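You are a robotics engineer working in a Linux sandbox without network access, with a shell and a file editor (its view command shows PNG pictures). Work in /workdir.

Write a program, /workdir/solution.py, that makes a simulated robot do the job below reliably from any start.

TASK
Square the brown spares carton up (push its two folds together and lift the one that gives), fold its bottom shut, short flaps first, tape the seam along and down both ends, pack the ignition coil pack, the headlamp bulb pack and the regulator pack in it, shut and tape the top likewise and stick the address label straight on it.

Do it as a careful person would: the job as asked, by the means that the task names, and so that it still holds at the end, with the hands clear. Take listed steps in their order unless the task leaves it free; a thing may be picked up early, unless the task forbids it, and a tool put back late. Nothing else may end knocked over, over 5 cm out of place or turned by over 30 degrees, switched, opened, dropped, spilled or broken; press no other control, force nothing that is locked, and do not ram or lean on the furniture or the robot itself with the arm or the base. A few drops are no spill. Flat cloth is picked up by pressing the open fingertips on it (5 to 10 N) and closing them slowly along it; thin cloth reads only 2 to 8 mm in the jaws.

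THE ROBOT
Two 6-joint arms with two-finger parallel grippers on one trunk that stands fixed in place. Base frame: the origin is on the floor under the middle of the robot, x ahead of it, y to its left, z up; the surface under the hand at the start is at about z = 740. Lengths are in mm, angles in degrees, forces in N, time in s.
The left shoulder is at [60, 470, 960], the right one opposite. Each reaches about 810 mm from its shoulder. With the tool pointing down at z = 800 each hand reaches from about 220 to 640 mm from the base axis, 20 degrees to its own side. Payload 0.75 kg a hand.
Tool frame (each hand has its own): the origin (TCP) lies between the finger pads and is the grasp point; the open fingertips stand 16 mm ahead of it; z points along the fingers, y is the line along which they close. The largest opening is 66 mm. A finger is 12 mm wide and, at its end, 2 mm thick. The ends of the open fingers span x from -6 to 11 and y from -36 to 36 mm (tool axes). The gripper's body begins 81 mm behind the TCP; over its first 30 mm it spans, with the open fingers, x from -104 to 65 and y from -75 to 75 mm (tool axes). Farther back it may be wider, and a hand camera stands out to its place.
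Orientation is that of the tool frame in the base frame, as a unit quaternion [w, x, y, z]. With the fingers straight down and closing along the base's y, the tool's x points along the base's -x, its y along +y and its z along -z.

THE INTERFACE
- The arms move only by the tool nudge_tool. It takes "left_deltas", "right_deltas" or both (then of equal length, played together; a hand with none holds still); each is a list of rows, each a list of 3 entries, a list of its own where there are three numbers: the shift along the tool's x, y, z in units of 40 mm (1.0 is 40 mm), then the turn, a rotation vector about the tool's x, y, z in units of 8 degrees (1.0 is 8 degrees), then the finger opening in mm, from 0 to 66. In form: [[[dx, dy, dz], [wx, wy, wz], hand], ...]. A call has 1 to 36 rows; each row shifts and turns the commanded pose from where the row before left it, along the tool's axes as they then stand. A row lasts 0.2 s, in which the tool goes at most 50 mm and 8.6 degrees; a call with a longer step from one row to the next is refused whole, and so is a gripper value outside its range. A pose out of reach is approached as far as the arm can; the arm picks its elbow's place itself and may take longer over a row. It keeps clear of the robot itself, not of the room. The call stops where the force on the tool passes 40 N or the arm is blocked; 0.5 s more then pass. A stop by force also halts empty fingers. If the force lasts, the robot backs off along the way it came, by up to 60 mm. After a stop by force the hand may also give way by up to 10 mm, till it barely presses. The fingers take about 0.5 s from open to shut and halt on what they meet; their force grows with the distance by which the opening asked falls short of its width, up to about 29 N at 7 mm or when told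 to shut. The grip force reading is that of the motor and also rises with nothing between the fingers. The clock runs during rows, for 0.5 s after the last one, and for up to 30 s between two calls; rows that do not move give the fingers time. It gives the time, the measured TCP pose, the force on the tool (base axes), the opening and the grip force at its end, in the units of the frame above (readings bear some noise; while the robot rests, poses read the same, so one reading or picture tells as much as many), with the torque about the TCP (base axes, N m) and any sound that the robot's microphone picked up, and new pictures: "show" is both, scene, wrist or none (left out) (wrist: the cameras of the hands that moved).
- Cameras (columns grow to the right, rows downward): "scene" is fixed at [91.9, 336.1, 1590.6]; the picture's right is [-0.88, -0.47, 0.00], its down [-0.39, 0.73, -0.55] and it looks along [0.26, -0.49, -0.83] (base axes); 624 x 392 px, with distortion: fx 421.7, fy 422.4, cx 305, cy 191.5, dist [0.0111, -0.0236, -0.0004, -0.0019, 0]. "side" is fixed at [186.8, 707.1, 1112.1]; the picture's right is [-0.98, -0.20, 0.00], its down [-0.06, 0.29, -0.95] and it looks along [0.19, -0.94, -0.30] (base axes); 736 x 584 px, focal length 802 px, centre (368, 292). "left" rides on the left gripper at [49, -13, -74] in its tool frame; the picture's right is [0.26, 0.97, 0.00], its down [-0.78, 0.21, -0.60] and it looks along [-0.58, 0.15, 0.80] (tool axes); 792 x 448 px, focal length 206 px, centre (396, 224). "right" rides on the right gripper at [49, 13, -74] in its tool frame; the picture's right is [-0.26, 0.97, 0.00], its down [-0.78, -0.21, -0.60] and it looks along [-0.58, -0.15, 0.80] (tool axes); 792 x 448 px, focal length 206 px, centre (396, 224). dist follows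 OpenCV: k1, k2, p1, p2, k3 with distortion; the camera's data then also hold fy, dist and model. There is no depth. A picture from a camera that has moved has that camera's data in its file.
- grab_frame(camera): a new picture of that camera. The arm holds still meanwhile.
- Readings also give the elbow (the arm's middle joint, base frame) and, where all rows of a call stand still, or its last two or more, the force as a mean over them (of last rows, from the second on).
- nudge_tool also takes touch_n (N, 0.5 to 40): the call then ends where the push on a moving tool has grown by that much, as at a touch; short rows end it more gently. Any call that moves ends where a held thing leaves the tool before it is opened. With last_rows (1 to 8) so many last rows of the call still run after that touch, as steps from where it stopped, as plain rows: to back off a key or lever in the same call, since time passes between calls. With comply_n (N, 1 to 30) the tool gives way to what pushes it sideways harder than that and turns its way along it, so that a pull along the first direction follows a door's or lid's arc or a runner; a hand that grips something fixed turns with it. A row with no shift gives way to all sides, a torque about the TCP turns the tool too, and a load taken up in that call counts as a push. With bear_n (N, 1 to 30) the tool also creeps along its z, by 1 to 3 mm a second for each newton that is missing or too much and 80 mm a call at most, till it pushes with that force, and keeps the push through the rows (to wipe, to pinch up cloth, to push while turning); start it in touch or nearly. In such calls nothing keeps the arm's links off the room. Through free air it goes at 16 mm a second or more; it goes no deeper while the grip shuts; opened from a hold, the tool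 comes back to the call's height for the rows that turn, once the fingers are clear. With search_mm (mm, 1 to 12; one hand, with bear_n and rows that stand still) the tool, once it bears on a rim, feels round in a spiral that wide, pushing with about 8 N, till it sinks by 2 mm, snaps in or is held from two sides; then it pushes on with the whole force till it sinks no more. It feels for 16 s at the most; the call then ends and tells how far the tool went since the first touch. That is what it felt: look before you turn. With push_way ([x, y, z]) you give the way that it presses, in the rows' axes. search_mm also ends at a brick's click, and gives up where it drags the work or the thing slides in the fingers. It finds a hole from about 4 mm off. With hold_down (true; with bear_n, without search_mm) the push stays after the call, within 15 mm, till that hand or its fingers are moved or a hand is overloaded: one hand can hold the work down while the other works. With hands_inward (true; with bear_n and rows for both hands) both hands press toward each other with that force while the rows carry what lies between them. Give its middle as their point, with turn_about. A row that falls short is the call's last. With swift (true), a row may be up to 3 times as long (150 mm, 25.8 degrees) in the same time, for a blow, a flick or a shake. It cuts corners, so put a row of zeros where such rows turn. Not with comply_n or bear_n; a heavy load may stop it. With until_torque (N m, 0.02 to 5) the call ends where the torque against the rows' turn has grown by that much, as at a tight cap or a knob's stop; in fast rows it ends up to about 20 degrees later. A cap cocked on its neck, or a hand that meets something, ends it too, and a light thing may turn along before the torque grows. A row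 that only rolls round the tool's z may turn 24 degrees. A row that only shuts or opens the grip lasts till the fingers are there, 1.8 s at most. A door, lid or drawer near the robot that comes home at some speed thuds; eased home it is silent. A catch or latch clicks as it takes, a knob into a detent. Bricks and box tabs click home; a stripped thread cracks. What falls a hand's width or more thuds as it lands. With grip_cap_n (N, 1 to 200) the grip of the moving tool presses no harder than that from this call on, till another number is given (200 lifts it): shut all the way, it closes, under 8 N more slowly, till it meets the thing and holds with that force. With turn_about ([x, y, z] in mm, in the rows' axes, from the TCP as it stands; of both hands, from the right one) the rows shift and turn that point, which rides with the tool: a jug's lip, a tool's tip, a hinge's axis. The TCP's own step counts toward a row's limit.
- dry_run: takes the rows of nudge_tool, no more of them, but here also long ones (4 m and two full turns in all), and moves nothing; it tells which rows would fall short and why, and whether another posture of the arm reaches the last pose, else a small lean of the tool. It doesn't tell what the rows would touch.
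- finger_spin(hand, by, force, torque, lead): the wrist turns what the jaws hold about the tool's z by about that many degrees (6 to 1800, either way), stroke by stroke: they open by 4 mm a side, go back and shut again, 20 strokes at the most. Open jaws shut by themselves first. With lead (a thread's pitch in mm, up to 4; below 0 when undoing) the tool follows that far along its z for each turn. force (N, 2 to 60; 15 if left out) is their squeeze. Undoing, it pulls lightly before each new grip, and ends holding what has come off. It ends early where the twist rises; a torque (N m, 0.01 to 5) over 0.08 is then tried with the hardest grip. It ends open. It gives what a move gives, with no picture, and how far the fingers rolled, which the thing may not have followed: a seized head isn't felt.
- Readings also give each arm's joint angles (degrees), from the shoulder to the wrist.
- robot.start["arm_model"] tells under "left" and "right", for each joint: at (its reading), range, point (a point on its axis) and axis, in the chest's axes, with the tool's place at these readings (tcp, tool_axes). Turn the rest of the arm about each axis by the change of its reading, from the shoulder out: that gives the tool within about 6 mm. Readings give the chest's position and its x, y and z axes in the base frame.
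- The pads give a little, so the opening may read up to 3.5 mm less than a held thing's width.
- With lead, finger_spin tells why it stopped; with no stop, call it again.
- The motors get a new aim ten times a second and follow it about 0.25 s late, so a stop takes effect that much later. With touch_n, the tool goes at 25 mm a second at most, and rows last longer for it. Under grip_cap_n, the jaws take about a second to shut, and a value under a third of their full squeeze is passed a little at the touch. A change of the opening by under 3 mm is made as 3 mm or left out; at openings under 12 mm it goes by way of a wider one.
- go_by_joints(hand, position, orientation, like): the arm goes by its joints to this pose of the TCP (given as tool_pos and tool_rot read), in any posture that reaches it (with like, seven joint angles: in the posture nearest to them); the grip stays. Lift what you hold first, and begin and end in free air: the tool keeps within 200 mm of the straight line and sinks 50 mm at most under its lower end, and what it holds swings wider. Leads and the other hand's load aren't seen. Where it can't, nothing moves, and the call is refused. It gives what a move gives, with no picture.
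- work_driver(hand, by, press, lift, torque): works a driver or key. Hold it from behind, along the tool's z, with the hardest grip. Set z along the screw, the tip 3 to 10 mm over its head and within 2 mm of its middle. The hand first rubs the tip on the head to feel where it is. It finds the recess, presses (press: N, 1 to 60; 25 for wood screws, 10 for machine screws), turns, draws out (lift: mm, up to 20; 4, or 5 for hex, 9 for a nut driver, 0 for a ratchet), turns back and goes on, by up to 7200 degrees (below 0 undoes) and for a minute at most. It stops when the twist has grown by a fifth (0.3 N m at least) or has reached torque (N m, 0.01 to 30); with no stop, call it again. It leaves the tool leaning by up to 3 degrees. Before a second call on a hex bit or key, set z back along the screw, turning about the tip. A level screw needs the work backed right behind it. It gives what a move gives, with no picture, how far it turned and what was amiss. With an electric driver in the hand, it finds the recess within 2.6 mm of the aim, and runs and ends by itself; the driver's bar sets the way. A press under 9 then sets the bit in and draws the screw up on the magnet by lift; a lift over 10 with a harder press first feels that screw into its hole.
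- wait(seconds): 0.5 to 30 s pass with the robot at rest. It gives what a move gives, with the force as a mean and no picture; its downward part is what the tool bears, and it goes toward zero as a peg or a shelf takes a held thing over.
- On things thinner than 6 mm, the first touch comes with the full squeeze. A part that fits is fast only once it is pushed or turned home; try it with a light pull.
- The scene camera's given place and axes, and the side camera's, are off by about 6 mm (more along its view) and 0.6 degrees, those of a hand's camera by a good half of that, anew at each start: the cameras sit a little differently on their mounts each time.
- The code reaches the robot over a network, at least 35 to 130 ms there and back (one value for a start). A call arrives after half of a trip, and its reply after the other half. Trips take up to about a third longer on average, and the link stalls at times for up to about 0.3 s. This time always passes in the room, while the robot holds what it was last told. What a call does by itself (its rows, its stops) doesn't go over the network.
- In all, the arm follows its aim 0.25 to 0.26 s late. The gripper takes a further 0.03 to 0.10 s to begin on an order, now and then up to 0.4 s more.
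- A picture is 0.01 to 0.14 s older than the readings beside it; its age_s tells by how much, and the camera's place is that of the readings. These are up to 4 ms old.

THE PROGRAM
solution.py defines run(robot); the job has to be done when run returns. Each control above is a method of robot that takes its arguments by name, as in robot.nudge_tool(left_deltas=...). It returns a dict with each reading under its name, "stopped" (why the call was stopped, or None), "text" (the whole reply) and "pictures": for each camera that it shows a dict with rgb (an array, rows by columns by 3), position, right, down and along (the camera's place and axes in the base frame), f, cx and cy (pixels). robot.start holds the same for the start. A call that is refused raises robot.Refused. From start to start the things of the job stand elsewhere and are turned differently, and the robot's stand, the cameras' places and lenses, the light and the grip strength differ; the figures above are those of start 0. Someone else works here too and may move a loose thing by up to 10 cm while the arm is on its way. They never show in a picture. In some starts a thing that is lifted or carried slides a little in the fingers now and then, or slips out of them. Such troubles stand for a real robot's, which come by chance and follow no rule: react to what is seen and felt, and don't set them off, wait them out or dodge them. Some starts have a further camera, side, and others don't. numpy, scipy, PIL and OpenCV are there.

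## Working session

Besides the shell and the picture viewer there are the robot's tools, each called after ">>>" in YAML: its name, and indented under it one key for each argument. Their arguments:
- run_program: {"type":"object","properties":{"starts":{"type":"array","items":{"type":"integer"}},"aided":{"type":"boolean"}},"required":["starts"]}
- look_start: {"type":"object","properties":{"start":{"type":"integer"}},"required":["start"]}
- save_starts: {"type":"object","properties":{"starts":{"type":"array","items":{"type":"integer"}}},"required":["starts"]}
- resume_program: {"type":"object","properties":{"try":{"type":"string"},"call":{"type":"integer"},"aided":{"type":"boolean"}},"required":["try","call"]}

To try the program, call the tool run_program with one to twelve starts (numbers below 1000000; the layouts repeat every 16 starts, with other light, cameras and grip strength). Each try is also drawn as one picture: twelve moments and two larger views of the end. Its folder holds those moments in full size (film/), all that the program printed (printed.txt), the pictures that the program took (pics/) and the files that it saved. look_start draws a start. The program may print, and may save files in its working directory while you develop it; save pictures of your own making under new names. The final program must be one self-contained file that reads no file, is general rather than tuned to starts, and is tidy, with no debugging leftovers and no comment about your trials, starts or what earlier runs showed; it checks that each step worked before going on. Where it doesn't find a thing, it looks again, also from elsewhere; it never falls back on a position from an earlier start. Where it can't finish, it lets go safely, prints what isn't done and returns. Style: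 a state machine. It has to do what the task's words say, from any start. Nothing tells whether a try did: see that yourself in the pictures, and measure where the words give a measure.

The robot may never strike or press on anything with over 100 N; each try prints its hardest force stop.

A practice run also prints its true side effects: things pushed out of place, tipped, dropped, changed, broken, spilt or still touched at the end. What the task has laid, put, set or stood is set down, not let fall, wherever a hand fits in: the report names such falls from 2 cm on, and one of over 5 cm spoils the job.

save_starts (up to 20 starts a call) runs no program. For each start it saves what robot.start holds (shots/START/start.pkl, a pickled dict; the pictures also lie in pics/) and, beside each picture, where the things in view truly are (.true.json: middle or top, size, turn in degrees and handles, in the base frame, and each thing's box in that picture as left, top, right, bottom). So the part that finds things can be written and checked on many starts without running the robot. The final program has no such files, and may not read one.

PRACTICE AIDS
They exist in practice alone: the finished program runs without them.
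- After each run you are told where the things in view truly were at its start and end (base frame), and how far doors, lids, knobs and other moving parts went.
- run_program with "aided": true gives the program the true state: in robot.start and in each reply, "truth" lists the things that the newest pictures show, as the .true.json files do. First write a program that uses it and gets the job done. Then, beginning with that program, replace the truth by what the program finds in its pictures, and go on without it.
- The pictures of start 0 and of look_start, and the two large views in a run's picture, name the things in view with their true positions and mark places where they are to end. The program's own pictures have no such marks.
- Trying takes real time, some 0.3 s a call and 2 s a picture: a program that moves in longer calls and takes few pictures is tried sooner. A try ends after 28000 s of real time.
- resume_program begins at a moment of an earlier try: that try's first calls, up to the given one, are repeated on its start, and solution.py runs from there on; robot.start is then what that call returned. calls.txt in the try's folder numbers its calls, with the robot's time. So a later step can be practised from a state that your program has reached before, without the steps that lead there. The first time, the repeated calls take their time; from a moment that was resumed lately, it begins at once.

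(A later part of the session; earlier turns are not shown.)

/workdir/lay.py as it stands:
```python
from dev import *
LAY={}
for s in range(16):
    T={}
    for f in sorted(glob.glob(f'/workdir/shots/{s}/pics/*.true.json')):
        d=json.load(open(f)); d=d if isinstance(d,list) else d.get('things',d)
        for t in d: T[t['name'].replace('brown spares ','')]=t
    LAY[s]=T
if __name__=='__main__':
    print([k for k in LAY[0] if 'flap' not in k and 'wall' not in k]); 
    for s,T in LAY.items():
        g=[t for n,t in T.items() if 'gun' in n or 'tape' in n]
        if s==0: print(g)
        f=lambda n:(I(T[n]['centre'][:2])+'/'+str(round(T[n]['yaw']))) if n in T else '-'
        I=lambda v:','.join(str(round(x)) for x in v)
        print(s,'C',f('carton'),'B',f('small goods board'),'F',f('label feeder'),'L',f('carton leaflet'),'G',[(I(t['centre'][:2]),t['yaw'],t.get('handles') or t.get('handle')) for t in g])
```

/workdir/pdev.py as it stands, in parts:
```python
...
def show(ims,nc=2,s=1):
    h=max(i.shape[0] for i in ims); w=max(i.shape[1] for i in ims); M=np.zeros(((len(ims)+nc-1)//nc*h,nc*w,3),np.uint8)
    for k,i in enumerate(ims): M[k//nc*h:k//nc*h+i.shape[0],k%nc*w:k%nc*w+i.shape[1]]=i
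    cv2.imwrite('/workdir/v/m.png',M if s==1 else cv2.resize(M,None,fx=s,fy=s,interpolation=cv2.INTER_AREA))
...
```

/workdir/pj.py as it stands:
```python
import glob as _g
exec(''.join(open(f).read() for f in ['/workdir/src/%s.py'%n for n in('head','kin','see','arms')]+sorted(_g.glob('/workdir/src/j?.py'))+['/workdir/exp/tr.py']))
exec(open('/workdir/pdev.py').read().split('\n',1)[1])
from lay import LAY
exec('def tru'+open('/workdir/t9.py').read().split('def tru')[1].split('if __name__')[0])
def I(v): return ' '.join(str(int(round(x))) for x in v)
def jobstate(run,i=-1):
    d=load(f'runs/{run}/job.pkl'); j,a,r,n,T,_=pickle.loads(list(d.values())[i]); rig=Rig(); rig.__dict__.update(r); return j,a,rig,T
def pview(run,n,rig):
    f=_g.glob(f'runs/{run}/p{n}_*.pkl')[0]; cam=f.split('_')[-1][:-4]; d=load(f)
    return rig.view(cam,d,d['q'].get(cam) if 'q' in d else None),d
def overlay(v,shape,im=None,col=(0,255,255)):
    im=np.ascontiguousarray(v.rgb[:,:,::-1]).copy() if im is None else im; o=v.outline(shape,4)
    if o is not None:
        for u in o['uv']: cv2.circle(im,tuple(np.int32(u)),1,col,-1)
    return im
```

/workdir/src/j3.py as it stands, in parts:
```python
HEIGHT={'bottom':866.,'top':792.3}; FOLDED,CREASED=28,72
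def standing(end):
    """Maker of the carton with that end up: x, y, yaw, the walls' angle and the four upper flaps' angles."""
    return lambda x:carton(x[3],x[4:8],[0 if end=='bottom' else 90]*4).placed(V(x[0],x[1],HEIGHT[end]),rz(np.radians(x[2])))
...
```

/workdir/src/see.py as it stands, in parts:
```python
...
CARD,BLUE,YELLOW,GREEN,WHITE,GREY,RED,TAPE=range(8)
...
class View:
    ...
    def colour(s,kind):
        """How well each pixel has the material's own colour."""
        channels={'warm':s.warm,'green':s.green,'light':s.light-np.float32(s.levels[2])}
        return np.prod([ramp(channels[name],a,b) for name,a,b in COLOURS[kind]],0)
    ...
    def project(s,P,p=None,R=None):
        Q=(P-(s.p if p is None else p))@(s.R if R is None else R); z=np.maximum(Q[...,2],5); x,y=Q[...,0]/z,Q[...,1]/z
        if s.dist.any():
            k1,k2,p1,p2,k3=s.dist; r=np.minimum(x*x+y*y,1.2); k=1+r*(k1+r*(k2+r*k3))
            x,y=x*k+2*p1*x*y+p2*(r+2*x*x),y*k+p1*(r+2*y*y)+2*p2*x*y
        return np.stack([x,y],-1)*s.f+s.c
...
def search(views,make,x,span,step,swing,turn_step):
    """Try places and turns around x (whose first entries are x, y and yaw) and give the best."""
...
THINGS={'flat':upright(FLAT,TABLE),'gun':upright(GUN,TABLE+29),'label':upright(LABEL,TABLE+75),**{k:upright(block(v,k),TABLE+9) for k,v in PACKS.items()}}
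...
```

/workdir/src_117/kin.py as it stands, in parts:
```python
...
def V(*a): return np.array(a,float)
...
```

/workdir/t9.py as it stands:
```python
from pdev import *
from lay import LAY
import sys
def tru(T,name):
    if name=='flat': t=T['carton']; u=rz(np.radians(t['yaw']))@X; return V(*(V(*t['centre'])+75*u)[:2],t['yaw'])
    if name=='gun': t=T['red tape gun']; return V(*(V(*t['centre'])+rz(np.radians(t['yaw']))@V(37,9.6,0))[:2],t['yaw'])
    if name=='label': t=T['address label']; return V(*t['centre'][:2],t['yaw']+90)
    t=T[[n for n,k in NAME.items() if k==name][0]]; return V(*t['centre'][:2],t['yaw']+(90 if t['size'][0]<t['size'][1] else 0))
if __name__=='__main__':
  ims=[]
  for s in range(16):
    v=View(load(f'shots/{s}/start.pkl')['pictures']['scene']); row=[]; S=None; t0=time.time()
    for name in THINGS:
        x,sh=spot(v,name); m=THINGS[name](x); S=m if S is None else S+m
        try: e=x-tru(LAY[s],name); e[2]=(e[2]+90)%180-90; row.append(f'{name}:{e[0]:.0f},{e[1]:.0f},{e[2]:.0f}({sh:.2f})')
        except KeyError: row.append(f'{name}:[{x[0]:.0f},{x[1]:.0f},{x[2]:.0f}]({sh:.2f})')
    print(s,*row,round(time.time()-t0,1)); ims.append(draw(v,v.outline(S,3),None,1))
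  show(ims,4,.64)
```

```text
truly, at the start (base frame, mm): brown spares carton middle [457.0, -121.0, 742.0], turned -85.0 degrees; ignition coil pack middle [398.0, 261.0, 770.0], turned -96.0 degrees; brown spares carton inside top [413.0, -125.0, 818.0], turned -85.0 degrees; headlamp bulb pack middle [342.0, 158.0, 771.0], turned -96.0 degrees; regulator pack middle [431.0, 149.0, 767.0], turned -96.0 degrees; address label middle [582.0, 211.0, 815.0], turned -98.0 degrees; brown spares carton left bottom flap middle [369.0, -94.0, 748.0], turned to 0.0 degrees (shut 90.0, open 0.0); brown spares carton front bottom flap middle [369.0, -129.0, 742.0], turned to 0.0 degrees (shut 90.0, open 0.0); brown spares carton left wall middle [454.0, -86.0, 748.0], turned to 2.0 degrees (shut 90.0, open 0.0); small goods board middle [391.0, 193.0, 744.0], turned -96.0 degrees; brown spares carton back bottom flap middle [382.0, -279.0, 751.0], turned to 0.0 degrees (shut 90.0, open 0.0); brown spares carton back wall middle [471.0, -271.0, 751.0], turned to 178.0 degrees (shut 90.0, open 0.0); brown spares carton left top flap middle [539.0, -79.0, 748.0], turned to 0.0 degrees (shut 90.0, open 0.0); brown spares carton right bottom flap middle [389.0, -313.0, 744.0], turned to -0.0 degrees (shut 90.0, open 0.0); brown spares carton front top flap middle [546.0, -113.0, 742.0], turned to 0.0 degrees (shut 90.0, open 0.0); brown spares carton right wall middle [474.0, -306.0, 744.0], turned to 2.0 degrees (shut 90.0, open 0.0)
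truly, at the end (base frame, mm): brown spares carton middle [311.0, -225.0, 792.0], turned 129.0 degrees; address label middle [397.0, -154.0, 845.0], turned -141.0 degrees; small goods board middle [391.0, 193.0, 744.0], turned -96.0 degrees
truly, parts that move: brown spares carton left bottom flap turns from 90 (shut) to 0 (open) degrees: 0 at the start, 0 to 172 on the way, 89.7 at the end; brown spares carton front bottom flap turns from 90 (shut) to 0 (open) degrees: 0 at the start, -3 to 90.4 on the way, 90.1 at the end; brown spares carton left wall turns from 90 (shut) to 0 (open) degrees: 2 at the start, 2 to 135 on the way, 87.5 at the end; brown spares carton back bottom flap turns from 90 (shut) to 0 (open) degrees: 0 at the start, -8.7 to 90.5 on the way, 90 at the end; brown spares carton back wall turns from 90 (shut) to 0 (open) degrees: 178 at the start, 45 to 178 on the way, 92.5 at the end; brown spares carton left top flap turns from 90 (shut) to 0 (open) degrees: 0 at the start, 0 to 172 on the way, 95.7 at the end; brown spares carton right bottom flap turns from 90 (shut) to 0 (open) degrees: -0 at the start, -0 to 172 on the way, 89.8 at the end; brown spares carton front top flap turns from 90 (shut) to 0 (open) degrees: 0 at the start, -3.4 to 90.5 on the way, 90.4 at the end

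start 54: the program ran to its end; ended at 984 s after 504 calls; force stops 0; side effects: none; picture: runs/122_start54/film.png
truly, at the start (base frame, mm): brown spares carton middle [407.0, -105.0, 742.0], turned -111.0 degrees; ignition coil pack middle [332.0, 248.0, 770.0], turned -90.0 degrees; brown spares carton inside top [365.0, -89.0, 818.0], turned -111.0 degrees; headlamp bulb pack middle [287.0, 140.0, 771.0], turned -90.0 degrees; regulator pack middle [377.0, 140.0, 767.0], turned -90.0 degrees; address label middle [493.0, 209.0, 815.0], turned -74.0 degrees; brown spares carton left wall middle [420.0, -72.0, 748.0], turned to 2.0 degrees (shut 90.0, open 0.0); brown spares carton front top flap middle [490.0, -136.0, 742.0], turned to 0.0 degrees (shut 90.0, open 0.0); brown spares carton left top flap middle [499.0, -102.0, 748.0], turned to 0.0 degrees (shut 90.0, open 0.0); brown spares carton back wall middle [354.0, -245.0, 751.0], turned to 178.0 degrees (shut 90.0, open 0.0); brown spares carton front bottom flap middle [324.0, -73.0, 742.0], turned to 0.0 degrees (shut 90.0, open 0.0); brown spares carton left bottom flap middle [340.0, -42.0, 748.0], turned to 0.0 degrees (shut 90.0, open 0.0); brown spares carton back top flap middle [437.0, -276.0, 751.0], turned to 0.0 degrees (shut 90.0, open 0.0); brown spares carton back bottom flap middle [271.0, -214.0, 751.0], turned to 0.0 degrees (shut 90.0, open 0.0); small goods board middle [332.0, 180.0, 744.0], turned -90.0 degrees; carton leaflet middle [716.0, -112.0, 873.0], turned -87.0 degrees
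truly, at the end (base frame, mm): brown spares carton middle [335.0, -243.0, 792.0], turned 134.0 degrees; ignition coil pack middle [376.0, -159.0, 767.0], turned -45.0 degrees; headlamp bulb pack middle [421.0, -184.0, 768.0], turned -135.0 degrees; regulator pack middle [404.0, -168.0, 808.0], turned -133.0 degrees; address label middle [413.0, -168.0, 845.0], turned -137.0 degrees; brown spares carton front top flap middle [362.0, -216.0, 843.0], turned to 90.4 degrees (shut 90.0, open 0.0); brown spares carton left top flap middle [438.0, -241.0, 836.0], turned to 95.1 degrees (shut 90.0, open 0.0); red tape gun middle [468.0, -532.0, 769.0], turned 32.0 degrees; brown spares carton left wall middle [465.0, -267.0, 792.0], turned to 87.4 degrees (shut 90.0, open 0.0); brown spares carton back top flap middle [413.0, -158.0, 843.0], turned to 90.4 degrees (shut 90.0, open 0.0); brown spares carton right top flap middle [337.0, -133.0, 836.0], turned to 95.1 degrees (shut 90.0, open 0.0); brown spares carton front bottom flap middle [362.0, -216.0, 742.0], turned to 90.0 degrees (shut 90.0, open 0.0); brown spares carton left bottom flap middle [438.0, -241.0, 745.0], turned to 89.7 degrees (shut 90.0, open 0.0); small goods board middle [332.0, 180.0, 744.0], turned -90.0 degrees; brown spares carton right wall middle [310.0, -106.0, 792.0], turned to 87.4 degrees (shut 90.0, open 0.0)
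truly, parts that move: brown spares carton left wall turns from 90 (shut) to 0 (open) degrees: 2 at the start, 2 to 135 on the way, 87.4 at the end; brown spares carton front top flap turns from 90 (shut) to 0 (open) degrees: 0 at the start, -3.3 to 90.5 on the way, 90.4 at the end; brown spares carton left top flap turns from 90 (shut) to 0 (open) degrees: 0 at the start, 0 to 172 on the way, 95.1 at the end; brown spares carton back wall turns from 90 (shut) to 0 (open) degrees: 178 at the start, 45 to 178 on the way, 92.6 at the end; brown spares carton front bottom flap turns from 90 (shut) to 0 (open) degrees: 0 at the start, -0.6 to 90.4 on the way, 90 at the end; brown spares carton left bottom flap turns from 90 (shut) to 0 (open) degrees: 0 at the start, 0 to 172 on the way, 89.7 at the end; brown spares carton back top flap turns from 90 (shut) to 0 (open) degrees: 0 at the start, -2.7 to 90.4 on the way, 90.4 at the end; brown spares carton back bottom flap turns from 90 (shut) to 0 (open) degrees: 0 at the start, -8.8 to 90.4 on the way, 90 at the end

start 55: the program ran to its end; ended at 750 s after 416 calls; force stops 1, the hardest at 40 N; side effects: none; picture: runs/122_start55/film.png
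truly, at the start (base frame, mm): brown spares carton middle [447.0, -124.0, 742.0], turned -87.0 degrees; ignition coil pack middle [340.0, 198.0, 770.0], turned -8.0 degrees; brown spares carton inside top [402.0, -126.0, 818.0], turned -87.0 degrees; headlamp bulb pack middle [441.0, 138.0, 771.0], turned -8.0 degrees; regulator pack middle [453.0, 227.0, 767.0], turned -8.0 degrees; address label middle [590.0, 185.0, 815.0], turned -63.0 degrees; brown spares carton left bottom flap middle [361.0, -93.0, 748.0], turned to 0.0 degrees (shut 90.0, open 0.0); brown spares carton front bottom flap middle [358.0, -128.0, 742.0], turned to 0.0 degrees (shut 90.0, open 0.0); brown spares carton back bottom flap middle [365.0, -278.0, 751.0], turned to 0.0 degrees (shut 90.0, open 0.0); brown spares carton left wall middle [445.0, -89.0, 748.0], turned to 2.0 degrees (shut 90.0, open 0.0); brown spares carton back wall middle [454.0, -274.0, 751.0], turned to 178.0 degrees (shut 90.0, open 0.0); small goods board middle [408.0, 188.0, 744.0], turned -8.0 degrees; brown spares carton left top flap middle [530.0, -85.0, 748.0], turned to 0.0 degrees (shut 90.0, open 0.0); brown spares carton front top flap middle [536.0, -120.0, 742.0], turned to 0.0 degrees (shut 90.0, open 0.0); brown spares carton back top flap middle [543.0, -269.0, 751.0], turned to 0.0 degrees (shut 90.0, open 0.0); label feeder middle [613.0, 197.0, 777.0], turned -63.0 degrees
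truly, at the end (base frame, mm): brown spares carton middle [329.0, -238.0, 792.0], turned 134.0 degrees; ignition coil pack middle [309.0, 16.0, 761.0], turned 115.0 degrees; headlamp bulb pack middle [441.0, 138.0, 771.0], turned -8.0 degrees; regulator pack middle [453.0, 227.0, 767.0], turned -8.0 degrees; address label middle [590.0, 185.0, 815.0], turned -63.0 degrees; brown spares carton front top flap middle [329.0, -238.0, 881.0], turned to 0.1 degrees (shut 90.0, open 0.0); brown spares carton left top flap middle [460.0, -263.0, 877.0], turned to -0.0 degrees (shut 90.0, open 0.0); red tape gun middle [472.0, -471.0, 769.0], turned 36.0 degrees; brown spares carton left wall middle [460.0, -263.0, 792.0], turned to 87.4 degrees (shut 90.0, open 0.0); brown spares carton right top flap middle [305.0, -102.0, 877.0], turned to 1.4 degrees (shut 90.0, open 0.0); brown spares carton back top flap middle [435.0, -127.0, 881.0], turned to -0.0 degrees (shut 90.0, open 0.0); small goods board middle [408.0, 188.0, 744.0], turned -8.0 degrees
truly, parts that move: brown spares carton left bottom flap turns from 90 (shut) to 0 (open) degrees: 0 at the start, 0 to 172 on the way, 91.9 at the end; brown spares carton front bottom flap turns from 90 (shut) to 0 (open) degrees: 0 at the start, -3.8 to 90.5 on the way, 90.3 at the end; brown spares carton back bottom flap turns from 90 (shut) to 0 (open) degrees: 0 at the start, -8.9 to 90.4 on the way, 90.3 at the end; brown spares carton left wall turns from 90 (shut) to 0 (open) degrees: 2 at the start, 2 to 135 on the way, 87.4 at the end; brown spares carton back wall turns from 90 (shut) to 0 (open) degrees: 178 at the start, 45 to 178 on the way, 92.6 at the end; brown spares carton left top flap turns from 90 (shut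) to 0 (open) degrees: 0 at the start, 0 to 0 on the way, -0 at the end; brown spares carton front top flap turns from 90 (shut) to 0 (open) degrees: 0 at the start, 0 to 1.8 on the way, 0.1 at the end; brown spares carton back top flap turns from 90 (shut) to 0 (open) degrees: 0 at the start, -0.3 to 1.7 on the way, -0 at the end
```

```bash
cd /workdir; for i in 44 45 46 47 48 49 50 51 52 53 54 55; do echo "--- $i"; grep -E "^[a-z_]+: |STOP|Not done|job is done" runs/122_start$i/log.txt | grep -v "row . (right hand): the held" | cut -c1-130; done
```

```text
--- 44
short_flaps: a short flap is not folded
short_flaps: a short flap is not folded
The job is done.
--- 45
short_flaps: a short flap is not folded
short_flaps: a short flap is not folded
The job is done.
--- 46
short_flaps: a short flap is not folded
short_flaps: a short flap is not folded
short_flaps: a short flap is not folded
The job is done.
--- 47
pack: what was held has left the fingers
The job is done.
--- 48
The job is done.
--- 49
The job is done.
--- 50
short_flaps: a short flap is not folded
The job is done.
--- 51
short_flaps: a short flap is not folded
take_gun: the handle is not in the fingers
take_gun: the handle is not in the fingers
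take_gun: the handle is not in the fingers
take_gun: the handle is not in the fingers
take_gun: the handle is not in the fingers
take_gun: the handle is not in the fingers
Not done: taping the bottom, packing, folding the top, taping the top, sticking the label on straight
--- 52
  STOP 120 stopped in row 10 (right hand): the held thing left the tool; the commanded pose is now the measured one
take_gun: what was held has left the fingers
take_gun: what was held has left the fingers
take_gun: the handle is not in the fingers
  STOP 176 stopped in row 2 (right hand): the force on the tool passed its limit at 44 N (the readings are from after the stop); t
take_gun: stopped in row 2 (right hand): the force on the tool passed its limit at 44 N (the readings are from after the stop); th
  STOP 186 stopped in row 15 (right hand): the force on the tool passed its limit at 55 N (the readings are from after the stop); 
take_gun: stopped in row 15 (right hand): the force on the tool passed its limit at 55 N (the readings are from after the stop); t
  STOP 196 stopped in row 15 (right hand): the force on the tool passed its limit at 49 N (the readings are from after the stop); 
take_gun: stopped in row 15 (right hand): the force on the tool passed its limit at 49 N (the readings are from after the stop); t
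Not done: taping the bottom, packing, folding the top, taping the top, sticking the label on straight
--- 53
short_flaps: a short flap is not folded
short_flaps: a short flap is not folded
The job is done.
--- 54
short_flaps: a short flap is not folded
The job is done.
--- 55
short_flaps: a short flap is not folded
  STOP 278 stopped in row 1 (right hand): the force on the tool passed its limit at 40 N (the readings are from after the stop); t
pack: stopped in row 1 (right hand): the force on the tool passed its limit at 40 N (the readings are from after the stop); the co
pack: the pack is not to be seen
pack: the pack is not to be seen
pack: the pack is not to be seen
pack: the pack is not to be seen
pack: the pack is not to be seen
Not done: packing, folding the top, taping the top, sticking the label on straight
```

```bash
cd /workdir && cat src/j4.py
```

```text
GUN_GRIP=V(-80,-26.4,-3); GUN_WEIGHT=5.5
def gun_grasp(x):
    """The pose in which the right hand takes the lying gun by the front of its handle."""
    p=V(x[0],x[1],TABLE+29)+rz(np.radians(x[2]))@GUN_GRIP
    poses=[tip(p,tilted(heading(x[2]+d),15,0)) for d in(0,4,-4,8,-8,12,-12)]
    return max(poses,key=lambda w:min(4,slack('right',[w]+gun_lift(*w,x[2]))))
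def gun_lift(p,R,yaw,slid=0):
    """The gun turns in the fingertips, its head on the table, until its handle bears on the hand."""
    u=heading(yaw); return [(p+u*190+(190-slid)*(Z*np.sin(t)-u*np.cos(t)),R) for t in np.radians(np.linspace(0,56,15))]
def gun_in_hand(x):
    """The gun's place and axes in the tool frame, from its three turns and three shifts in the fingers."""
    G=tilted(X,x[0],0).T@rv((x[1],0,x[2])); return Z*16-G@(GUN_GRIP+x[3:6]),G
def gun_at(rim,held,along,up,lean,push=O):
    """Waypoint that puts the roller's middle over the seam, the handle leaning toward the near end; the gun gives under a push."""
    at,G=gun_in_hand(held); l=np.radians(lean); a=rim.along*np.sin(l)-Z*np.cos(l); b=rim.along*np.cos(l)+Z*np.sin(l)
    roller=at+G@ROLLER; R=np.column_stack([a,b,np.cross(a,b)])@G.T
    return rim.at(along,4,up)-R@roller+b*(push@b)*2.3,R,None,np.r_[push,np.cross(R@roller/1000,push)]
class Taping:
    """Working the tape gun."""
    def take_gun(s):
        A=s.arms; h='right'; x=s.places['gun']; p,R=gun_grasp(x); high=HEIGHT[s.end]+130
        A.play({h:A.over(h,p+Z*130,R,high,50)})
        s.places['gun']=seen=s.locate('tape gun',THINGS['gun'],[x],(8,8,5),('scene',h),V(*x[:2],TABLE),high); s.tell()
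        if norm(seen[:2]-x[:2])>25: return 'take_gun'
        p,R=gun_grasp(seen); A.path(h,[(p-R[:,2]*60,R,50)]); A.path(h,[(p-R[:,2]*25,)]); A.path(h,[(p,)],12); A.grip(h,0,12); s.tell()
        if not 14<A.opening(h)<26: raise Trouble('the handle is not in the fingers')
        s.gun_rest=s.gun_rest or (*A.pose(h),seen); A.carry(h,3); A.play({h:gun_lift(*A.pose(h),seen[2])},()); s.tell('g1',('scene',h))
        s.held=V(60,0,0,0,0,3); A.carry(h,GUN_WEIGHT,GUN.placed(*gun_in_hand(s.held)).corners()); A.shift(h,Z*25,15); A.grip(h,0,200); s.tell('g2',('scene',h))
        return 'put_gun' if s.strip_laid else 'aim_gun'
    def find_gun(s):
        """Look for the gun all over the table."""
        s.park(HEIGHT[s.end]+130); x,share=spot([s.view('scene')],'gun',180)
        if share>.3: s.places['gun']=x
        return 'take_gun'
    def find_gun_in_hand(s):
        """Note how the gun sits in the fingers; false if that cannot be seen."""
        A=s.arms; p,R=A.pose('right'); view=s.view('right')
        def make(x): at,G=gun_in_hand(x); return GUN.placed(p+R@at,R@G)
        held,_,share=max((fit([view],make,s.held+V(turn,0,0,slid,0,0),(6,3,3,10,1.5,6),(10,7,4,3)) for turn,slid in((0,0),(-7,0),(7,0),(0,-12),(0,12))),key=lambda f:f[2])
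        print('   held',s.robot.n,np.round(held,1),round(share,2))
        if share>.35: s.held=held
        return share>.35
    def aim_gun(s):
        """Bring the gun beside the far end of the carton, and see how it sits in the fingers."""
        A=s.arms; rim=Rim(s.places['box'],s.end); s.find_gun_in_hand()
        A.play({'right':A.over('right',*gun_at(rim,s.held,185,-20,0)[:2],815),'left':A.over('left',*rim.on_both(46,0,60)[:2],rim.c[2]+80,66)}); s.tell('g3',('scene','right','side'))
        if not s.find_gun_in_hand(): raise Trouble('the tape gun sits wrongly in the hand')
        s.find_box(4,({},{4:47,5:47}) if s.places['box'][4]>80 else({},)); s.tell(); return 'hold_flaps'
    def hold_flaps(s):
        A=s.arms; rim=Rim(s.places['box'],s.end)
        A.path('left',[rim.on_both(46,0,14)]); A.path('left',[rim.on_both(a,np.interp(a,(46,60,90),(0,10,18))) for a in np.linspace(46,90,12)],free=()); s.tell('h0',('scene','side'))
        s.places['box'][4:8]=90; return 'tape'
    def press_roller(s,rim,along,up,lean,pushes):
        """Press the roller on an end wall, harder until the tape is heard to come off the roll; gives that push."""
        way=[gun_at(rim,s.held,along,up,lean)]
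        for push in pushes:
            push=-rim.along*np.sign(along)*push; s.arms.path('right',way+[gun_at(rim,s.held,along,up,lean,push)],4,3,free=()); way=[]
            if 'rip' in s.arms.now['text']: break
        return push
    def tape(s):
        A=s.arms; h='right'; rim=Rim(s.places['box'],s.end); t=-rim.along; G=lambda *w:gun_at(rim,s.held,*w)
        A.path(h,[G(165,-41,0)]); A.path(h,[G(138,-41,-3)]); s.tell()
        push=s.press_roller(rim,126,-41,-3,(6,7.5,9)); s.tell('t0',('scene','side'))
        A.path(h,[G(126,-4,-3,push)],7,free=()); s.tell()
        A.path(h,[G(124,10,0,t*3),G(120,21,3,O),G(108,21,8,O),G(106,16,8,-Z*8)],4,3,free=()); s.tell('t1',('scene','side'))
        A.path(h,[G(-25,16,18,-Z*8)],8,free=()); s.tell('t2',('scene','side'))
        return 'tape_on'
    def tape_on(s):
        A=s.arms; h='right'; rim=Rim(s.places['box'],s.end); G=lambda *w:gun_at(rim,s.held,*w); p,R=A.goal['left']
        A.path('left',[(p,R,None,O),(p-R[:,2]*50+Z*10,),(p-R[:,2]*50+Z*10+rim.across*60,R,0)],20)
        A.play({'left':A.over('left',*rim.beside_seam(30)[:2],rim.c[2]+30)}); s.tell()
        A.path('left',[rim.beside_seam(0),rim.beside_seam(0,18)],6,free=()); s.tell('t3',('scene','side'))
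        A.path(h,[G(-116,16,28,-Z*6)],8,free=()); s.tell()
        A.path(h,[G(-124,20,33,O),G(-146,16,45,O),G(-152,5,55,O)],4,3,free=()); s.find_gun_in_hand(); s.tell('t4',('scene','side',h))
        for up in(-17,-23):
            A.path(h,[G(-150,up,55,O)],4,3,free=()); up-=A.error(h)[2]+2; A.path(h,[G(-143,up,55,O)],4,3,free=()); s.tell('t5',('scene','side'))
            push=s.press_roller(rim,-130,up,55,(4,5.5,7)); gap='snap' in A.now['text']; s.tell('t6',('scene','side'))
            if gap: A.path(h,[G(-130,up+12,55,push)],4,free=()); s.tell()
            A.path(h,[G(-130,-35,55,push-Z)],5,free=()); s.tell('t7',('scene','side'))
            if A.error(h)[2]<9: return 'cut'
            A.path(h,[G(-152,5,55,O)],4,3,free=())
        raise Trouble('the roller hangs on the edge')
    def cut(s):
        """Draw the gun away until the tape parts, then take the left hand off."""
        A=s.arms; rim=Rim(s.places['box'],s.end); G=lambda *w:gun_at(rim,s.held,*w); s.strip_laid=True
        A.path('right',[G(-150,-36,50,O)],5,3,free=())
        for far in(0,25,50):
            A.path('right',[G(-175-far/2,30+far,32,O)],10,3,free=()); s.tell()
            if 'snap' in A.now['text']: break
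        A.path('left',[rim.beside_seam(0),rim.beside_seam(40)],10,free=()); return 'put_gun'
    def put_gun(s):
        """Stand the gun's head where it lay and let its handle down."""
        A=s.arms; h='right'; rim=Rim(s.places['box'],s.end); p,R,x=s.gun_rest; high=gun_lift(p,R,x[2])[-1][0]+Z*60
        A.play({'left':A.over('left',*fk('left',PARKS[0]),rim.c[2]+30,66)}); s.tell('p',('scene','side'))
        A.play({h:A.over(h,high,R,rim.c[2]+35)}); s.find_gun_in_hand(); s.tell('p0',('scene','right'))
        path=gun_lift(p,R,x[2],s.held[3])[::-1]; p=path[0][0]
        A.path(h,[(p+Z*15,R)]); A.path(h,[(p,R)],5,free=()); s.tell('p1',('scene','right'))
        A.carry(h,2); A.grip(h,0,10); A.play({h:[(p,R,None,np.r_[-Z*2,O]) for p,R in path]},()); s.tell('p2',('scene','right'))
        A.carry(h); A.grip(h,50,200); p,R=A.goal[h]; A.path(h,[(p,R,None,O),(p-R[:,2]*60,),(p+Z*130,)],20); s.tell('p3',('scene','right'))
        s.places['gun']=x; s.gun_rest=None; return 'check_tape' if s.strip_laid else 'take_gun'
    def check_tape(s):
        """Look at the seam and both ends; a strip with a gap is taped over once."""
        A=s.arms; rim=Rim(s.places['box'],s.end); s.strip_laid=False
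        poses={'left':vantage('left',rim.at(-110,0,0),230,30),'right':vantage('right',rim.at(110,0,0),190,5,95)}
        A.play({h:A.over(h,*w,rim.c[2]+60,66) for h,w in poses.items()}); rim=s.find_box(1); views={c:s.view(c) for c in('scene',*SIDE)}
        parts=(([(a,3.5) for a in range(-100,101,10)],views),([(-113.5,-z) for z in(6,12,18,24)],('scene','left')),([(113.5,-z) for z in(12,18,24,30)],('right',)))
        cover=[np.max([views[c].shows(TAPE,np.array([[rim.at(a,b,z) for b in range(-15,16,5)] for a,z in spots])).mean(1) for c in cameras],0) for spots,cameras in parts]
        print('cover',*[I(c*9) for c in cover],sep=' | '); s.tell('c'+s.end[0],('scene','left','right'))
        if min(cover[0].min(),cover[1].min(),cover[2].mean())>.3: s.tick(f'taping the {s.end}')
        elif s.end not in s.taped_twice: s.taped_twice.add(s.end); return 'take_gun'
        return 'swing' if s.end=='bottom' else 'take_label'
```

```bash
cd /workdir && for i in 51 52; do echo "--- $i"; grep '  cal' runs/122_start$i/log.txt | tail -1 | cut -c1-190; sed -n '/== take_gun/,$p' runs/122_start$i/log.txt | cut -c1-110 | head -$([ $i = 51 ] && echo 14 || echo 44); done; grep '  cal' runs/112_start3[56]/log.txt | cut -c1-200; grep -A4 "== take_gun" runs/112_start3[56]/log.txt | cut -c18-110 | head -24
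```

```text
--- 51
   cal flat:442 -213 -85 gun:474 -535 -37 label:591 171 7 1:382 249 1 2:338 141 -90 3:428 141 90 | 82 71 47 83 62 72 59 55 52 80 46 | q 0 0 0 0 0 2 , 0 1 0 1 -2 1
== take_gun call 131 t=277 real=455
   found 137 [473.2, -534.4, -23.1] [1.2 1.2] 0.56
   U  l e 2 1 -3 f -1 1 1 g66 r e -1 2 -3 f 0 -1 2 g50
   U  l e 2 1 0 f 0 0 0 g66 r e 2 1 -1 f -2 0 5 g0
take_gun: the handle is not in the fingers
   T tr2 - B -/-/-/- T -/-/-/- | l e 2 1 0 f 0 0 0 g66 r e 2 1 -1 f -2 0 5 g0
== recover call 141 t=293 real=472
== find_gun call 148 t=298 real=476
== take_gun call 150 t=307 real=484
   found 155 [473.1, -534.6, -24.2] [1.2 1.2] 0.54
   U  l e -7 1 -4 f -1 1 3 g66 r e 0 1 -3 f -1 0 3 g50
   U  l e -7 1 -4 f 0 1 3 g66 r e 1 -2 0 f -2 1 4 g0
take_gun: the handle is not in the fingers
   T tr3 - B -/-/-/- T -/-/-/- | l e -7 1 -4 f 0 1 3 g66 r e 1 -2 0 f -2 1 4 g0
--- 52
   cal flat:436 -133 -81 gun:459 -431 13 label:536 222 -21 1:371 331 -14 2:303 237 76 3:390 215 76 | 81 73 73 74 68 66 62 38 63 71 72 | q 2 1 0 -9 0 3 , 1 1 -1 0 -1 -1
== take_gun call 108 t=234 real=373
   found 115 [459.0, -431.8, 13.6] [1.3 1.2] 0.57
   U  l e 2 1 -1 f 1 -2 1 g66 r e 1 2 1 f 1 -2 -2 g50
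   U  l e 3 1 1 f 2 -4 0 g66 r e 4 2 1 f -2 -1 2 g22
  STOP 120 stopped in row 10 (right hand): the held thing left the tool; the commanded pose is now the measure
take_gun: what was held has left the fingers
   T tr1 - B -/-/-/- T -/-/-/- | l e 2 1 1 f 3 -5 0 g66 r e 0 0 0 f 1 0 -2 g0
== recover call 120 t=256 real=396
== find_gun call 127 t=261 real=399
== take_gun call 128 t=267 real=406
   found 132 [444.3, -456.6, 15.3] [1.3 1.2] 0.58
   U  l e -2 -3 -10 f -2 6 3 g66 r e 1 -2 -2 f 0 0 0 g52
== take_gun call 130 t=275 real=416
   found 135 [444.2, -457.4, 15.3] [1.3 1.2] 0.57
   U  l e -2 -3 -11 f -2 5 3 g66 r e 0 -1 -1 f 0 0 -1 g52
   U  l e -2 -3 -12 f -2 7 3 g66 r e 4 1 1 f -3 -2 1 g22
  STOP 140 stopped in row 8 (right hand): the held thing left the tool; the commanded pose is now the measured
take_gun: what was held has left the fingers
   T tr2 - B -/-/-/- T -/-/-/- | l e -2 -3 -13 f -2 5 4 g66 r e 0 0 0 f 1 0 -2 g0
== recover call 140 t=290 real=432
== find_gun call 147 t=296 real=436
== take_gun call 148 t=302 real=443
   found 152 [431.7, -476.2, -106.9] [1.2 1.3] 0.44
   U  l e 2 0 1 f 0 0 1 g66 r e 2 -1 1 f 0 0 -1 g51
== take_gun call 150 t=308 real=451
   found 155 [433.7, -474.7, -111.5] [1.2 1.3] 0.4
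   U  l e 3 -1 1 f 0 0 1 g66 r e 1 -2 -2 f 0 1 2 g51
   U  l e 3 -1 1 f -1 1 1 g66 r e 0 -1 -2 f 0 0 3 g0
take_gun: the handle is not in the fingers
   T tr3 - B -/-/-/- T -/-/-/- | l e 3 -1 1 f -1 1 1 g66 r e 0 -1 -2 f 0 0 3 g0
== recover call 159 t=321 real=467
== find_gun call 166 t=327 real=471
== take_gun call 167 t=331 real=476
   found 171 [431.8, -475.8, -83.5] [1.2 1.3] 0.44
   U  l e -1 -1 0 f -1 3 0 g66 r e 0 -1 1 f 0 0 -1 g52
== take_gun call 169 t=336 real=483
   found 174 [433.6, -475.8, -91.0] [1.2 1.3] 0.43
   U  l e -1 -1 0 f -1 4 0 g66 r e 0 -2 0 f 1 1 0 g52
  STOP 176 stopped in row 2 (right hand): the force on the tool passed its limit at 44 N (the readings are fro
take_gun: stopped in row 2 (right hand): the force on the tool passed its limit at 44 N (the readings are from
   T tr4 - B -/-/-/- T -/-/-/- | l e 0 0 0 f 1 -2 -1 g66 r e 0 0 0 f 0 0 -2 g52
== recover call 176 t=346 real=497
== find_gun call 183 t=352 real=502
== take_gun call 184 t=356 real=507
runs/112_start35/log.txt:   cal flat:443 -213 -85 gun:474 -535 7 label:592 172 7 1:384 249 0 2:339 141 -90 3:429 142 -90 | 84 70 71 82 60 69 66 61 55 82 56 | q 0 0 0 0 0 2 , 0 0 0 1 -2 1
runs/112_start36/log.txt:   cal flat:434 -131 -81 gun:458 -429 13 label:534 222 -21 1:370 331 -14 2:301 237 77 3:388 215 76 | 85 57 73 62 66 52 64 26 61 67 71 | q 2 0 0 -9 0 3 , 1 1 -1 0 -1 -1
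log.txt:== take_gun call 95 t=196 real=285
log.txt-   found 102 [473.1, -535.5, 7.8] [1.3 1.2] 0.66
log.txt-== aim_gun call 109 t=220 real=312
log.txt-   held 110 [59.6  0.4  0.2  6.9 -0.   1.2] 0.59
log.txt-   held 112 [59.2  0.   0.2  5.9 -0.1  1.8] 0.71

log.txt:== take_gun call 351 t=652 real=948
log.txt-   found 357 [476.6, -535.6, 8.2] [1.2 1.2] 0.75
log.txt-== aim_gun call 364 t=676 real=972
log.txt-   held 365 [60.   0.4  0.2  2.9  0.   2.1] 0.58
log.txt-   held 367 [59.3 -0.2  0.1  1.8 -0.1  2.8] 0.66

log.txt:== take_gun call 108 t=217 real=332
log.txt-   found 115 [457.7, -430.4, 13.7] [1.2 1.1] 0.8
log.txt-== aim_gun call 122 t=243 real=359
log.txt-   held 123 [59.6  0.4  0.1  5.6  0.2  3.9] 0.64
log.txt-   held 125 [59.4  0.3  0.1  4.7  0.2  4.3] 0.71

log.txt:== take_gun call 364 t=689 real=1008
log.txt-   found 370 [460.6, -427.8, 14.3] [1.2 1.2] 0.8
log.txt-== aim_gun call 377 t=713 real=1030
log.txt-   held 378 [60.  -0.1  0.2  7.5  0.1  4. ] 0.57
log.txt-   held 380 [59.7  0.3  0.1  4.4  0.2  5.3] 0.7
```

```bash
cd /workdir && cat > s8.py <<'E'
from pj import *
ims=[]
for run,ns,x in(('122_start51',(2,136,137),V(473,-534,-23)),('122_start52',(148,151,152),V(432,-476,-107))):
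    rig=jobstate(run)[2]; fs=sorted(int(f.split('/p')[-1].split('_')[0]) for f in glob.glob(f'runs/{run}/p*_*.pkl'))
    for n in ns:
        n=min(fs,key=lambda k:abs(k-n)); v=pview(run,n,rig)[0]; im=overlay(v,THINGS['gun'](x)); u=v.project(V(x[0]-40,x[1],770)).astype(int); k=60 if v.name=='scene' else 200
        a,b=max(0,u[0]-k),max(0,u[1]-k); r=cv2.cvtColor((v.colour(RED)*255).astype(np.uint8),cv2.COLOR_GRAY2BGR)
        ims.append(np.vstack([cv2.resize(np.ascontiguousarray(i[b:b+2*k,a:a+2*k]),(240,240),interpolation=cv2.INTER_CUBIC) for i in(im,r)]))
show(ims,6)
E
python3 s8.py
```

```text
(no output)
```

View /workdir/v/m.png

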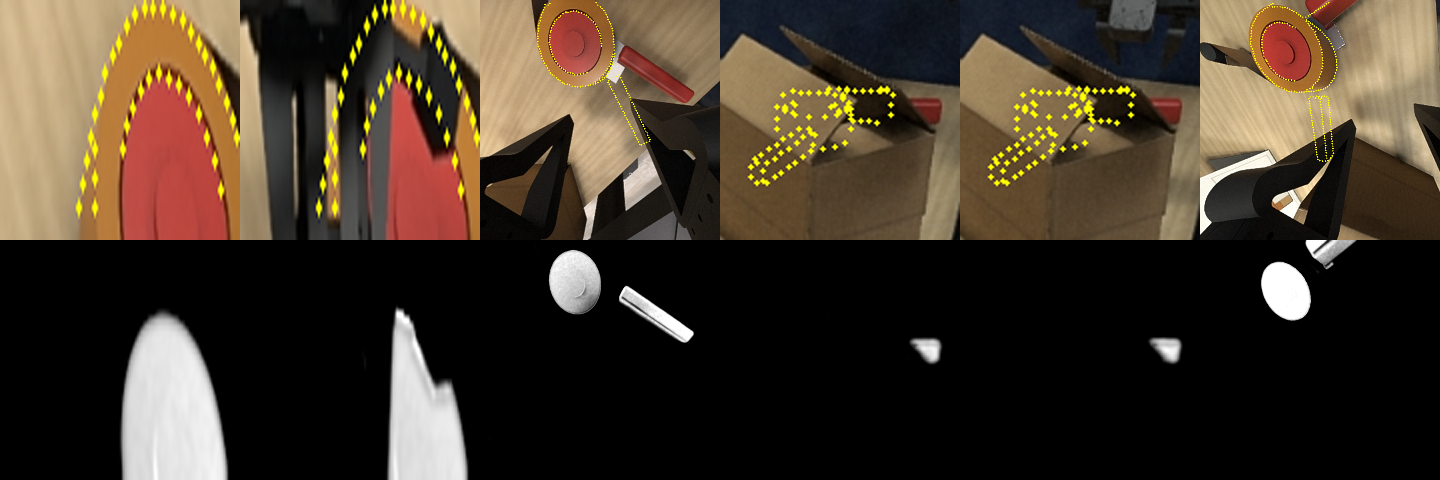

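```bash
cd /workdir && for i in 44 45 46 50 51 53 54 55; do grep -B7 "short flap is not folded" runs/122_start$i/log.txt | grep -E "found|U sh|U s9" | cut -c1-100 | sed "s/^/$i/" | paste - - - | sed 's/   U//g; s/g66//g; s/  */ /g' | cut -c1-200; done
```

```text
44 s9 l e -9 -2 -1 f 5 -5 -3 r e 5 -9 -3 f -4 4 -1 	44 sh l e -6 -3 3 f 1 0 -6 r e 5 -9 1 f -3 3 -5 	44 found 62 [354.0, -175.9, -45.9, 86.8, 5.3, -0.1, 9.6, 47.6] [0.8 0.8] 0.61
44 s9 l e -5 -2 -1 f 2 -2 -4 r e 2 -5 0 f -3 3 -3 	44 sh l e 4 0 -1 f -2 1 -3 r e 1 -4 -2 f 0 2 -3 	44 found 351 [363.7, -192.5, -44.8, 91.6, -0.5, 1.1, 1.0, 46.9] [0.8 0.8] 0.68
45 s9 l e -5 -3 1 f 4 -5 -3 r e 2 -7 -1 f -3 3 -3 	45 sh l e 3 0 1 f -1 2 -4 r e 0 -6 -1 f 0 2 -3 	45 found 304 [371.2, -188.3, -44.2, 92.1, -0.5, 1.8, 6.4, 46.9] [0.8 0.8] 0.64
45 s9 l e 1 1 -7 f -1 4 2 r e -1 -1 -1 f -1 3 0 	45 sh l e 0 -1 -4 f -2 3 -2 r e -1 0 -1 f -2 3 -1 	45 found 363 [360.1, -187.0, -45.7, 92.7, -1.2, 0.5, 1.7, 90.2] [0.8 0.9] 0.54
46 s9 l e -6 -2 -1 f 4 -5 -3 r e 5 -11 -1 f -3 5 -4 	46 sh l e -2 -4 1 f 1 0 -3 r e 5 -9 1 f -2 3 -6 	46 found 72 [356.9, -174.7, -47.4, 89.4, 4.4, 0.7, 9.8, 49.1] [0.8 0.8] 0.65
46 s9 l e -4 -1 1 f 4 -5 -5 r e 2 -6 -3 f -3 3 -1 	46 sh l e 2 -1 0 f -1 2 -3 r e 2 -5 -2 f -1 2 -3 g65	46 found 375 [367.4, -189.9, -46.4, 91.3, -0.4, 0.9, 3.4, 44.3] [0.8 0.8] 0.64
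46 s9 l e 2 3 -4 f 1 -2 -1 r e -1 2 1 f -3 1 0 	46 sh l e 2 1 -2 f 0 0 -2 r e -3 1 1 f -1 3 -2 	46 found 434 [347.7, -188.9, -51.0, 92.3, -0.8, 1.6, -0.1, 99.2] [0.8 0.9] 0.59
50 s9 l e -7 -1 0 f 6 -7 -4 r e 3 -6 -1 f -2 4 -3 	50 sh l e 2 -1 1 f 1 -2 -4 r e 2 -5 0 f 0 3 -5 	50 found 331 [374.1, -184.9, -44.9, 92.0, 1.8, 1.3, 3.7, 45.5] [0.8 0.8] 0.66
51 s9 l e -8 -1 -2 f 5 -5 -2 r e 4 -7 -3 f -3 4 -3 	51 sh l e -5 -3 0 f 0 2 -5 r e 3 -5 0 f -2 1 -4 	51 found 62 [355.6, -176.0, -47.6, 87.1, 2.0, 1.3, 5.1, 48.0] [0.8 0.8] 0.59
53 s9 l e -13 -4 3 f 7 -8 -5 r e 8 -11 1 f -3 6 -6 	53 sh l e -8 -8 14 f 2 0 -11 r e 4 -6 0 f -2 2 -4 	53 found 75 [367.6, -180.1, -45.9, 87.2, 0.7, 1.7, 11.6, 45.7] [0.8 0.8] 0.67
53 s9 l e -5 -3 -4 f 3 -1 0 r e 5 -7 1 f -2 6 -6 	53 sh l e 2 -2 -1 f -3 6 -1 r e 3 -5 -1 f 0 3 -5 	53 found 382 [377.1, -175.8, -47.0, 93.3, -1.1, -0.1, -1.2, 50.0] [0.8 0.8] 0.65
54 s9 l e -4 -2 -3 f 3 -2 -1 r e 4 -8 -1 f -3 4 -3 	54 sh l e 2 -1 -1 f -2 4 -1 r e 3 -7 0 f -2 3 -5 	54 found 313 [376.2, -182.7, -47.4, 92.6, 1.4, 1.7, 3.6, 47.3] [0.8 0.8] 0.67
55 s9 l e -8 -2 -1 f 4 -4 -3 r e 4 -9 -4 f -3 4 -2 	55 sh l e -1 -4 -1 f 0 1 -3 r e 6 -8 -1 f -2 3 -5 	55 found 73 [347.6, -169.7, -46.0, 86.8, -3.3, 0.7, 10.3, 42.5] [0.8 0.8] 0.56
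```

```bash
cd /workdir && for r in 115 116 117; do grep -E "T (s4|s6|s9|sh) " runs/${r}_start37/log.txt | head -4 | sed 's/hz -1.00//; s/T [-0-9/]* |/|/; s/g66//g' | cut -c1-120; grep -A2 -m1 "T sh" runs/${r}_start37/log.txt | tail -2 | cut -c1-90; done
cat > s9.py <<'E'
from pj import *
import re
def case(run,call):
    rig=jobstate(run)[2]; x=V(*eval(re.search(r'found %d (\[.*?\])'%call,open(f'runs/{run}/log.txt').read())[1])); return [pview(run,call-k,rig)[0] for k in(2,1,0)],x
if __name__=='__main__':
  ims=[]
  for run,call,end in(('122_start44',62,'bottom'),('122_start44',351,'top')):
    views,x=case(run,call); y=x.copy(); y[6]=45
    for v in views[:2]:
        im=overlay(v,standing(end)(y),overlay(v,standing(end)(x),col=(0,0,255)))
        if v.name=='scene': u=v.project(V(x[0],x[1],HEIGHT[end]+70)).astype(int); im=cv2.resize(im[max(0,u[1]-75):u[1]+75,max(0,u[0]-90):u[0]+90],None,fx=2.4,fy=2.4,interpolation=cv2.INTER_CUBIC)
        else: im=im[:360,100:700]
        ims.append(im)
  show(ims,2)
E
python3 s9.py
```

```text
   T s4 c 357 -176 866 l -43/-0  th 85 B 0/0/14/14 | l e -7 -4 -1 f 3 -1 0  r e 5 -10 -2 f -3 4 -2 
   T s6 c 362 -180 866 l -42/0  th 90 B 0/1/18/31 | l e -10 -2 -8 f 4 -2 1  r e 6 -11 -2 f -3 5 -3 
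   T s9 c 368 -190 866 l -40/-0  th 95 B -3/1/17/53 | l e -19 -6 -6 f 8 -6 -1 g65 r e 9 -13 -1 f -4 6 -6 
   T sh c 391 -214 866 l -35/-0  th 88 B -2/1/6/60 | l e 3 3 -13 f -2 2 2  r e -2 0 1 f 0 0 -3 
== crease_short call 120 t=262 real=32
== end call 120 t=262 real=32
   T s4 c 357 -176 866 l -43/0  th 85 B 0/0/14/15 | l e -7 -4 -1 f 4 -2 0  r e 5 -9 -2 f -4 4 -2 
   T s6 c 364 -182 866 l -42/0  th 92 B 0/1/14/33 | l e -10 -3 -9 f 3 0 2  r e 7 -10 -2 f -3 5 -3 
   T s9 c 369 -189 866 l -41/0  th 96 B -4/1/14/52 | l e -22 -7 -7 f 8 -5 0 g65 r e 9 -13 0 f -5 6 -5 
   T sh c 393 -213 866 l -36/-0  th 90 B -2/1/3/62 | l e 1 1 -12 f -2 4 1  r e 0 1 1 f -1 -1 -3 
   found 123 [391.5, -215.0, -36.4, 89.5, -0.6, 1.1, 7.0, 40.8] [0.8 0.9] 0.63
   T  c 392 -213 866 l -36/0 hz -1.00 th 90 B -2/1/3/37 T -/1/0/0 | l e -1 0 -5 f 1 -2 1 g
   T s4 c 358 -175 866 l -44/0  th 85 B 0/0/14/14 | l e -7 -3 -1 f 3 -2 0  r e 5 -10 -2 f -3 4 -1 
   T s6 c 360 -178 866 l -43/0  th 87 B 0/0/22/29 | l e -9 -3 -5 f 4 -2 0  r e 6 -10 -1 f -3 5 -4 
   T s9 c 361 -179 866 l -42/-0  th 88 B 1/1/46/45 | l e -10 -3 -2 f 5 -4 -3  r e 8 -12 2 f -5 5 -6 
   T sh c 362 -178 866 l -42/0  th 88 B 1/1/93/84 | l e -7 -5 2 f 1 0 -6  r e 5 -9 0 f -3 2 -4 
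   found 127 [359.0, -173.8, -45.2, 87.2, 6.0, 0.8, 36.7, 46.9] [0.8 0.8] 0.67
   T  c 360 -171 866 l -45/-0 hz -1.00 th 87 B 1/1/47/41 T 0/-/0/0 | l e 0 -1 -4 f 0 -1 1 
```

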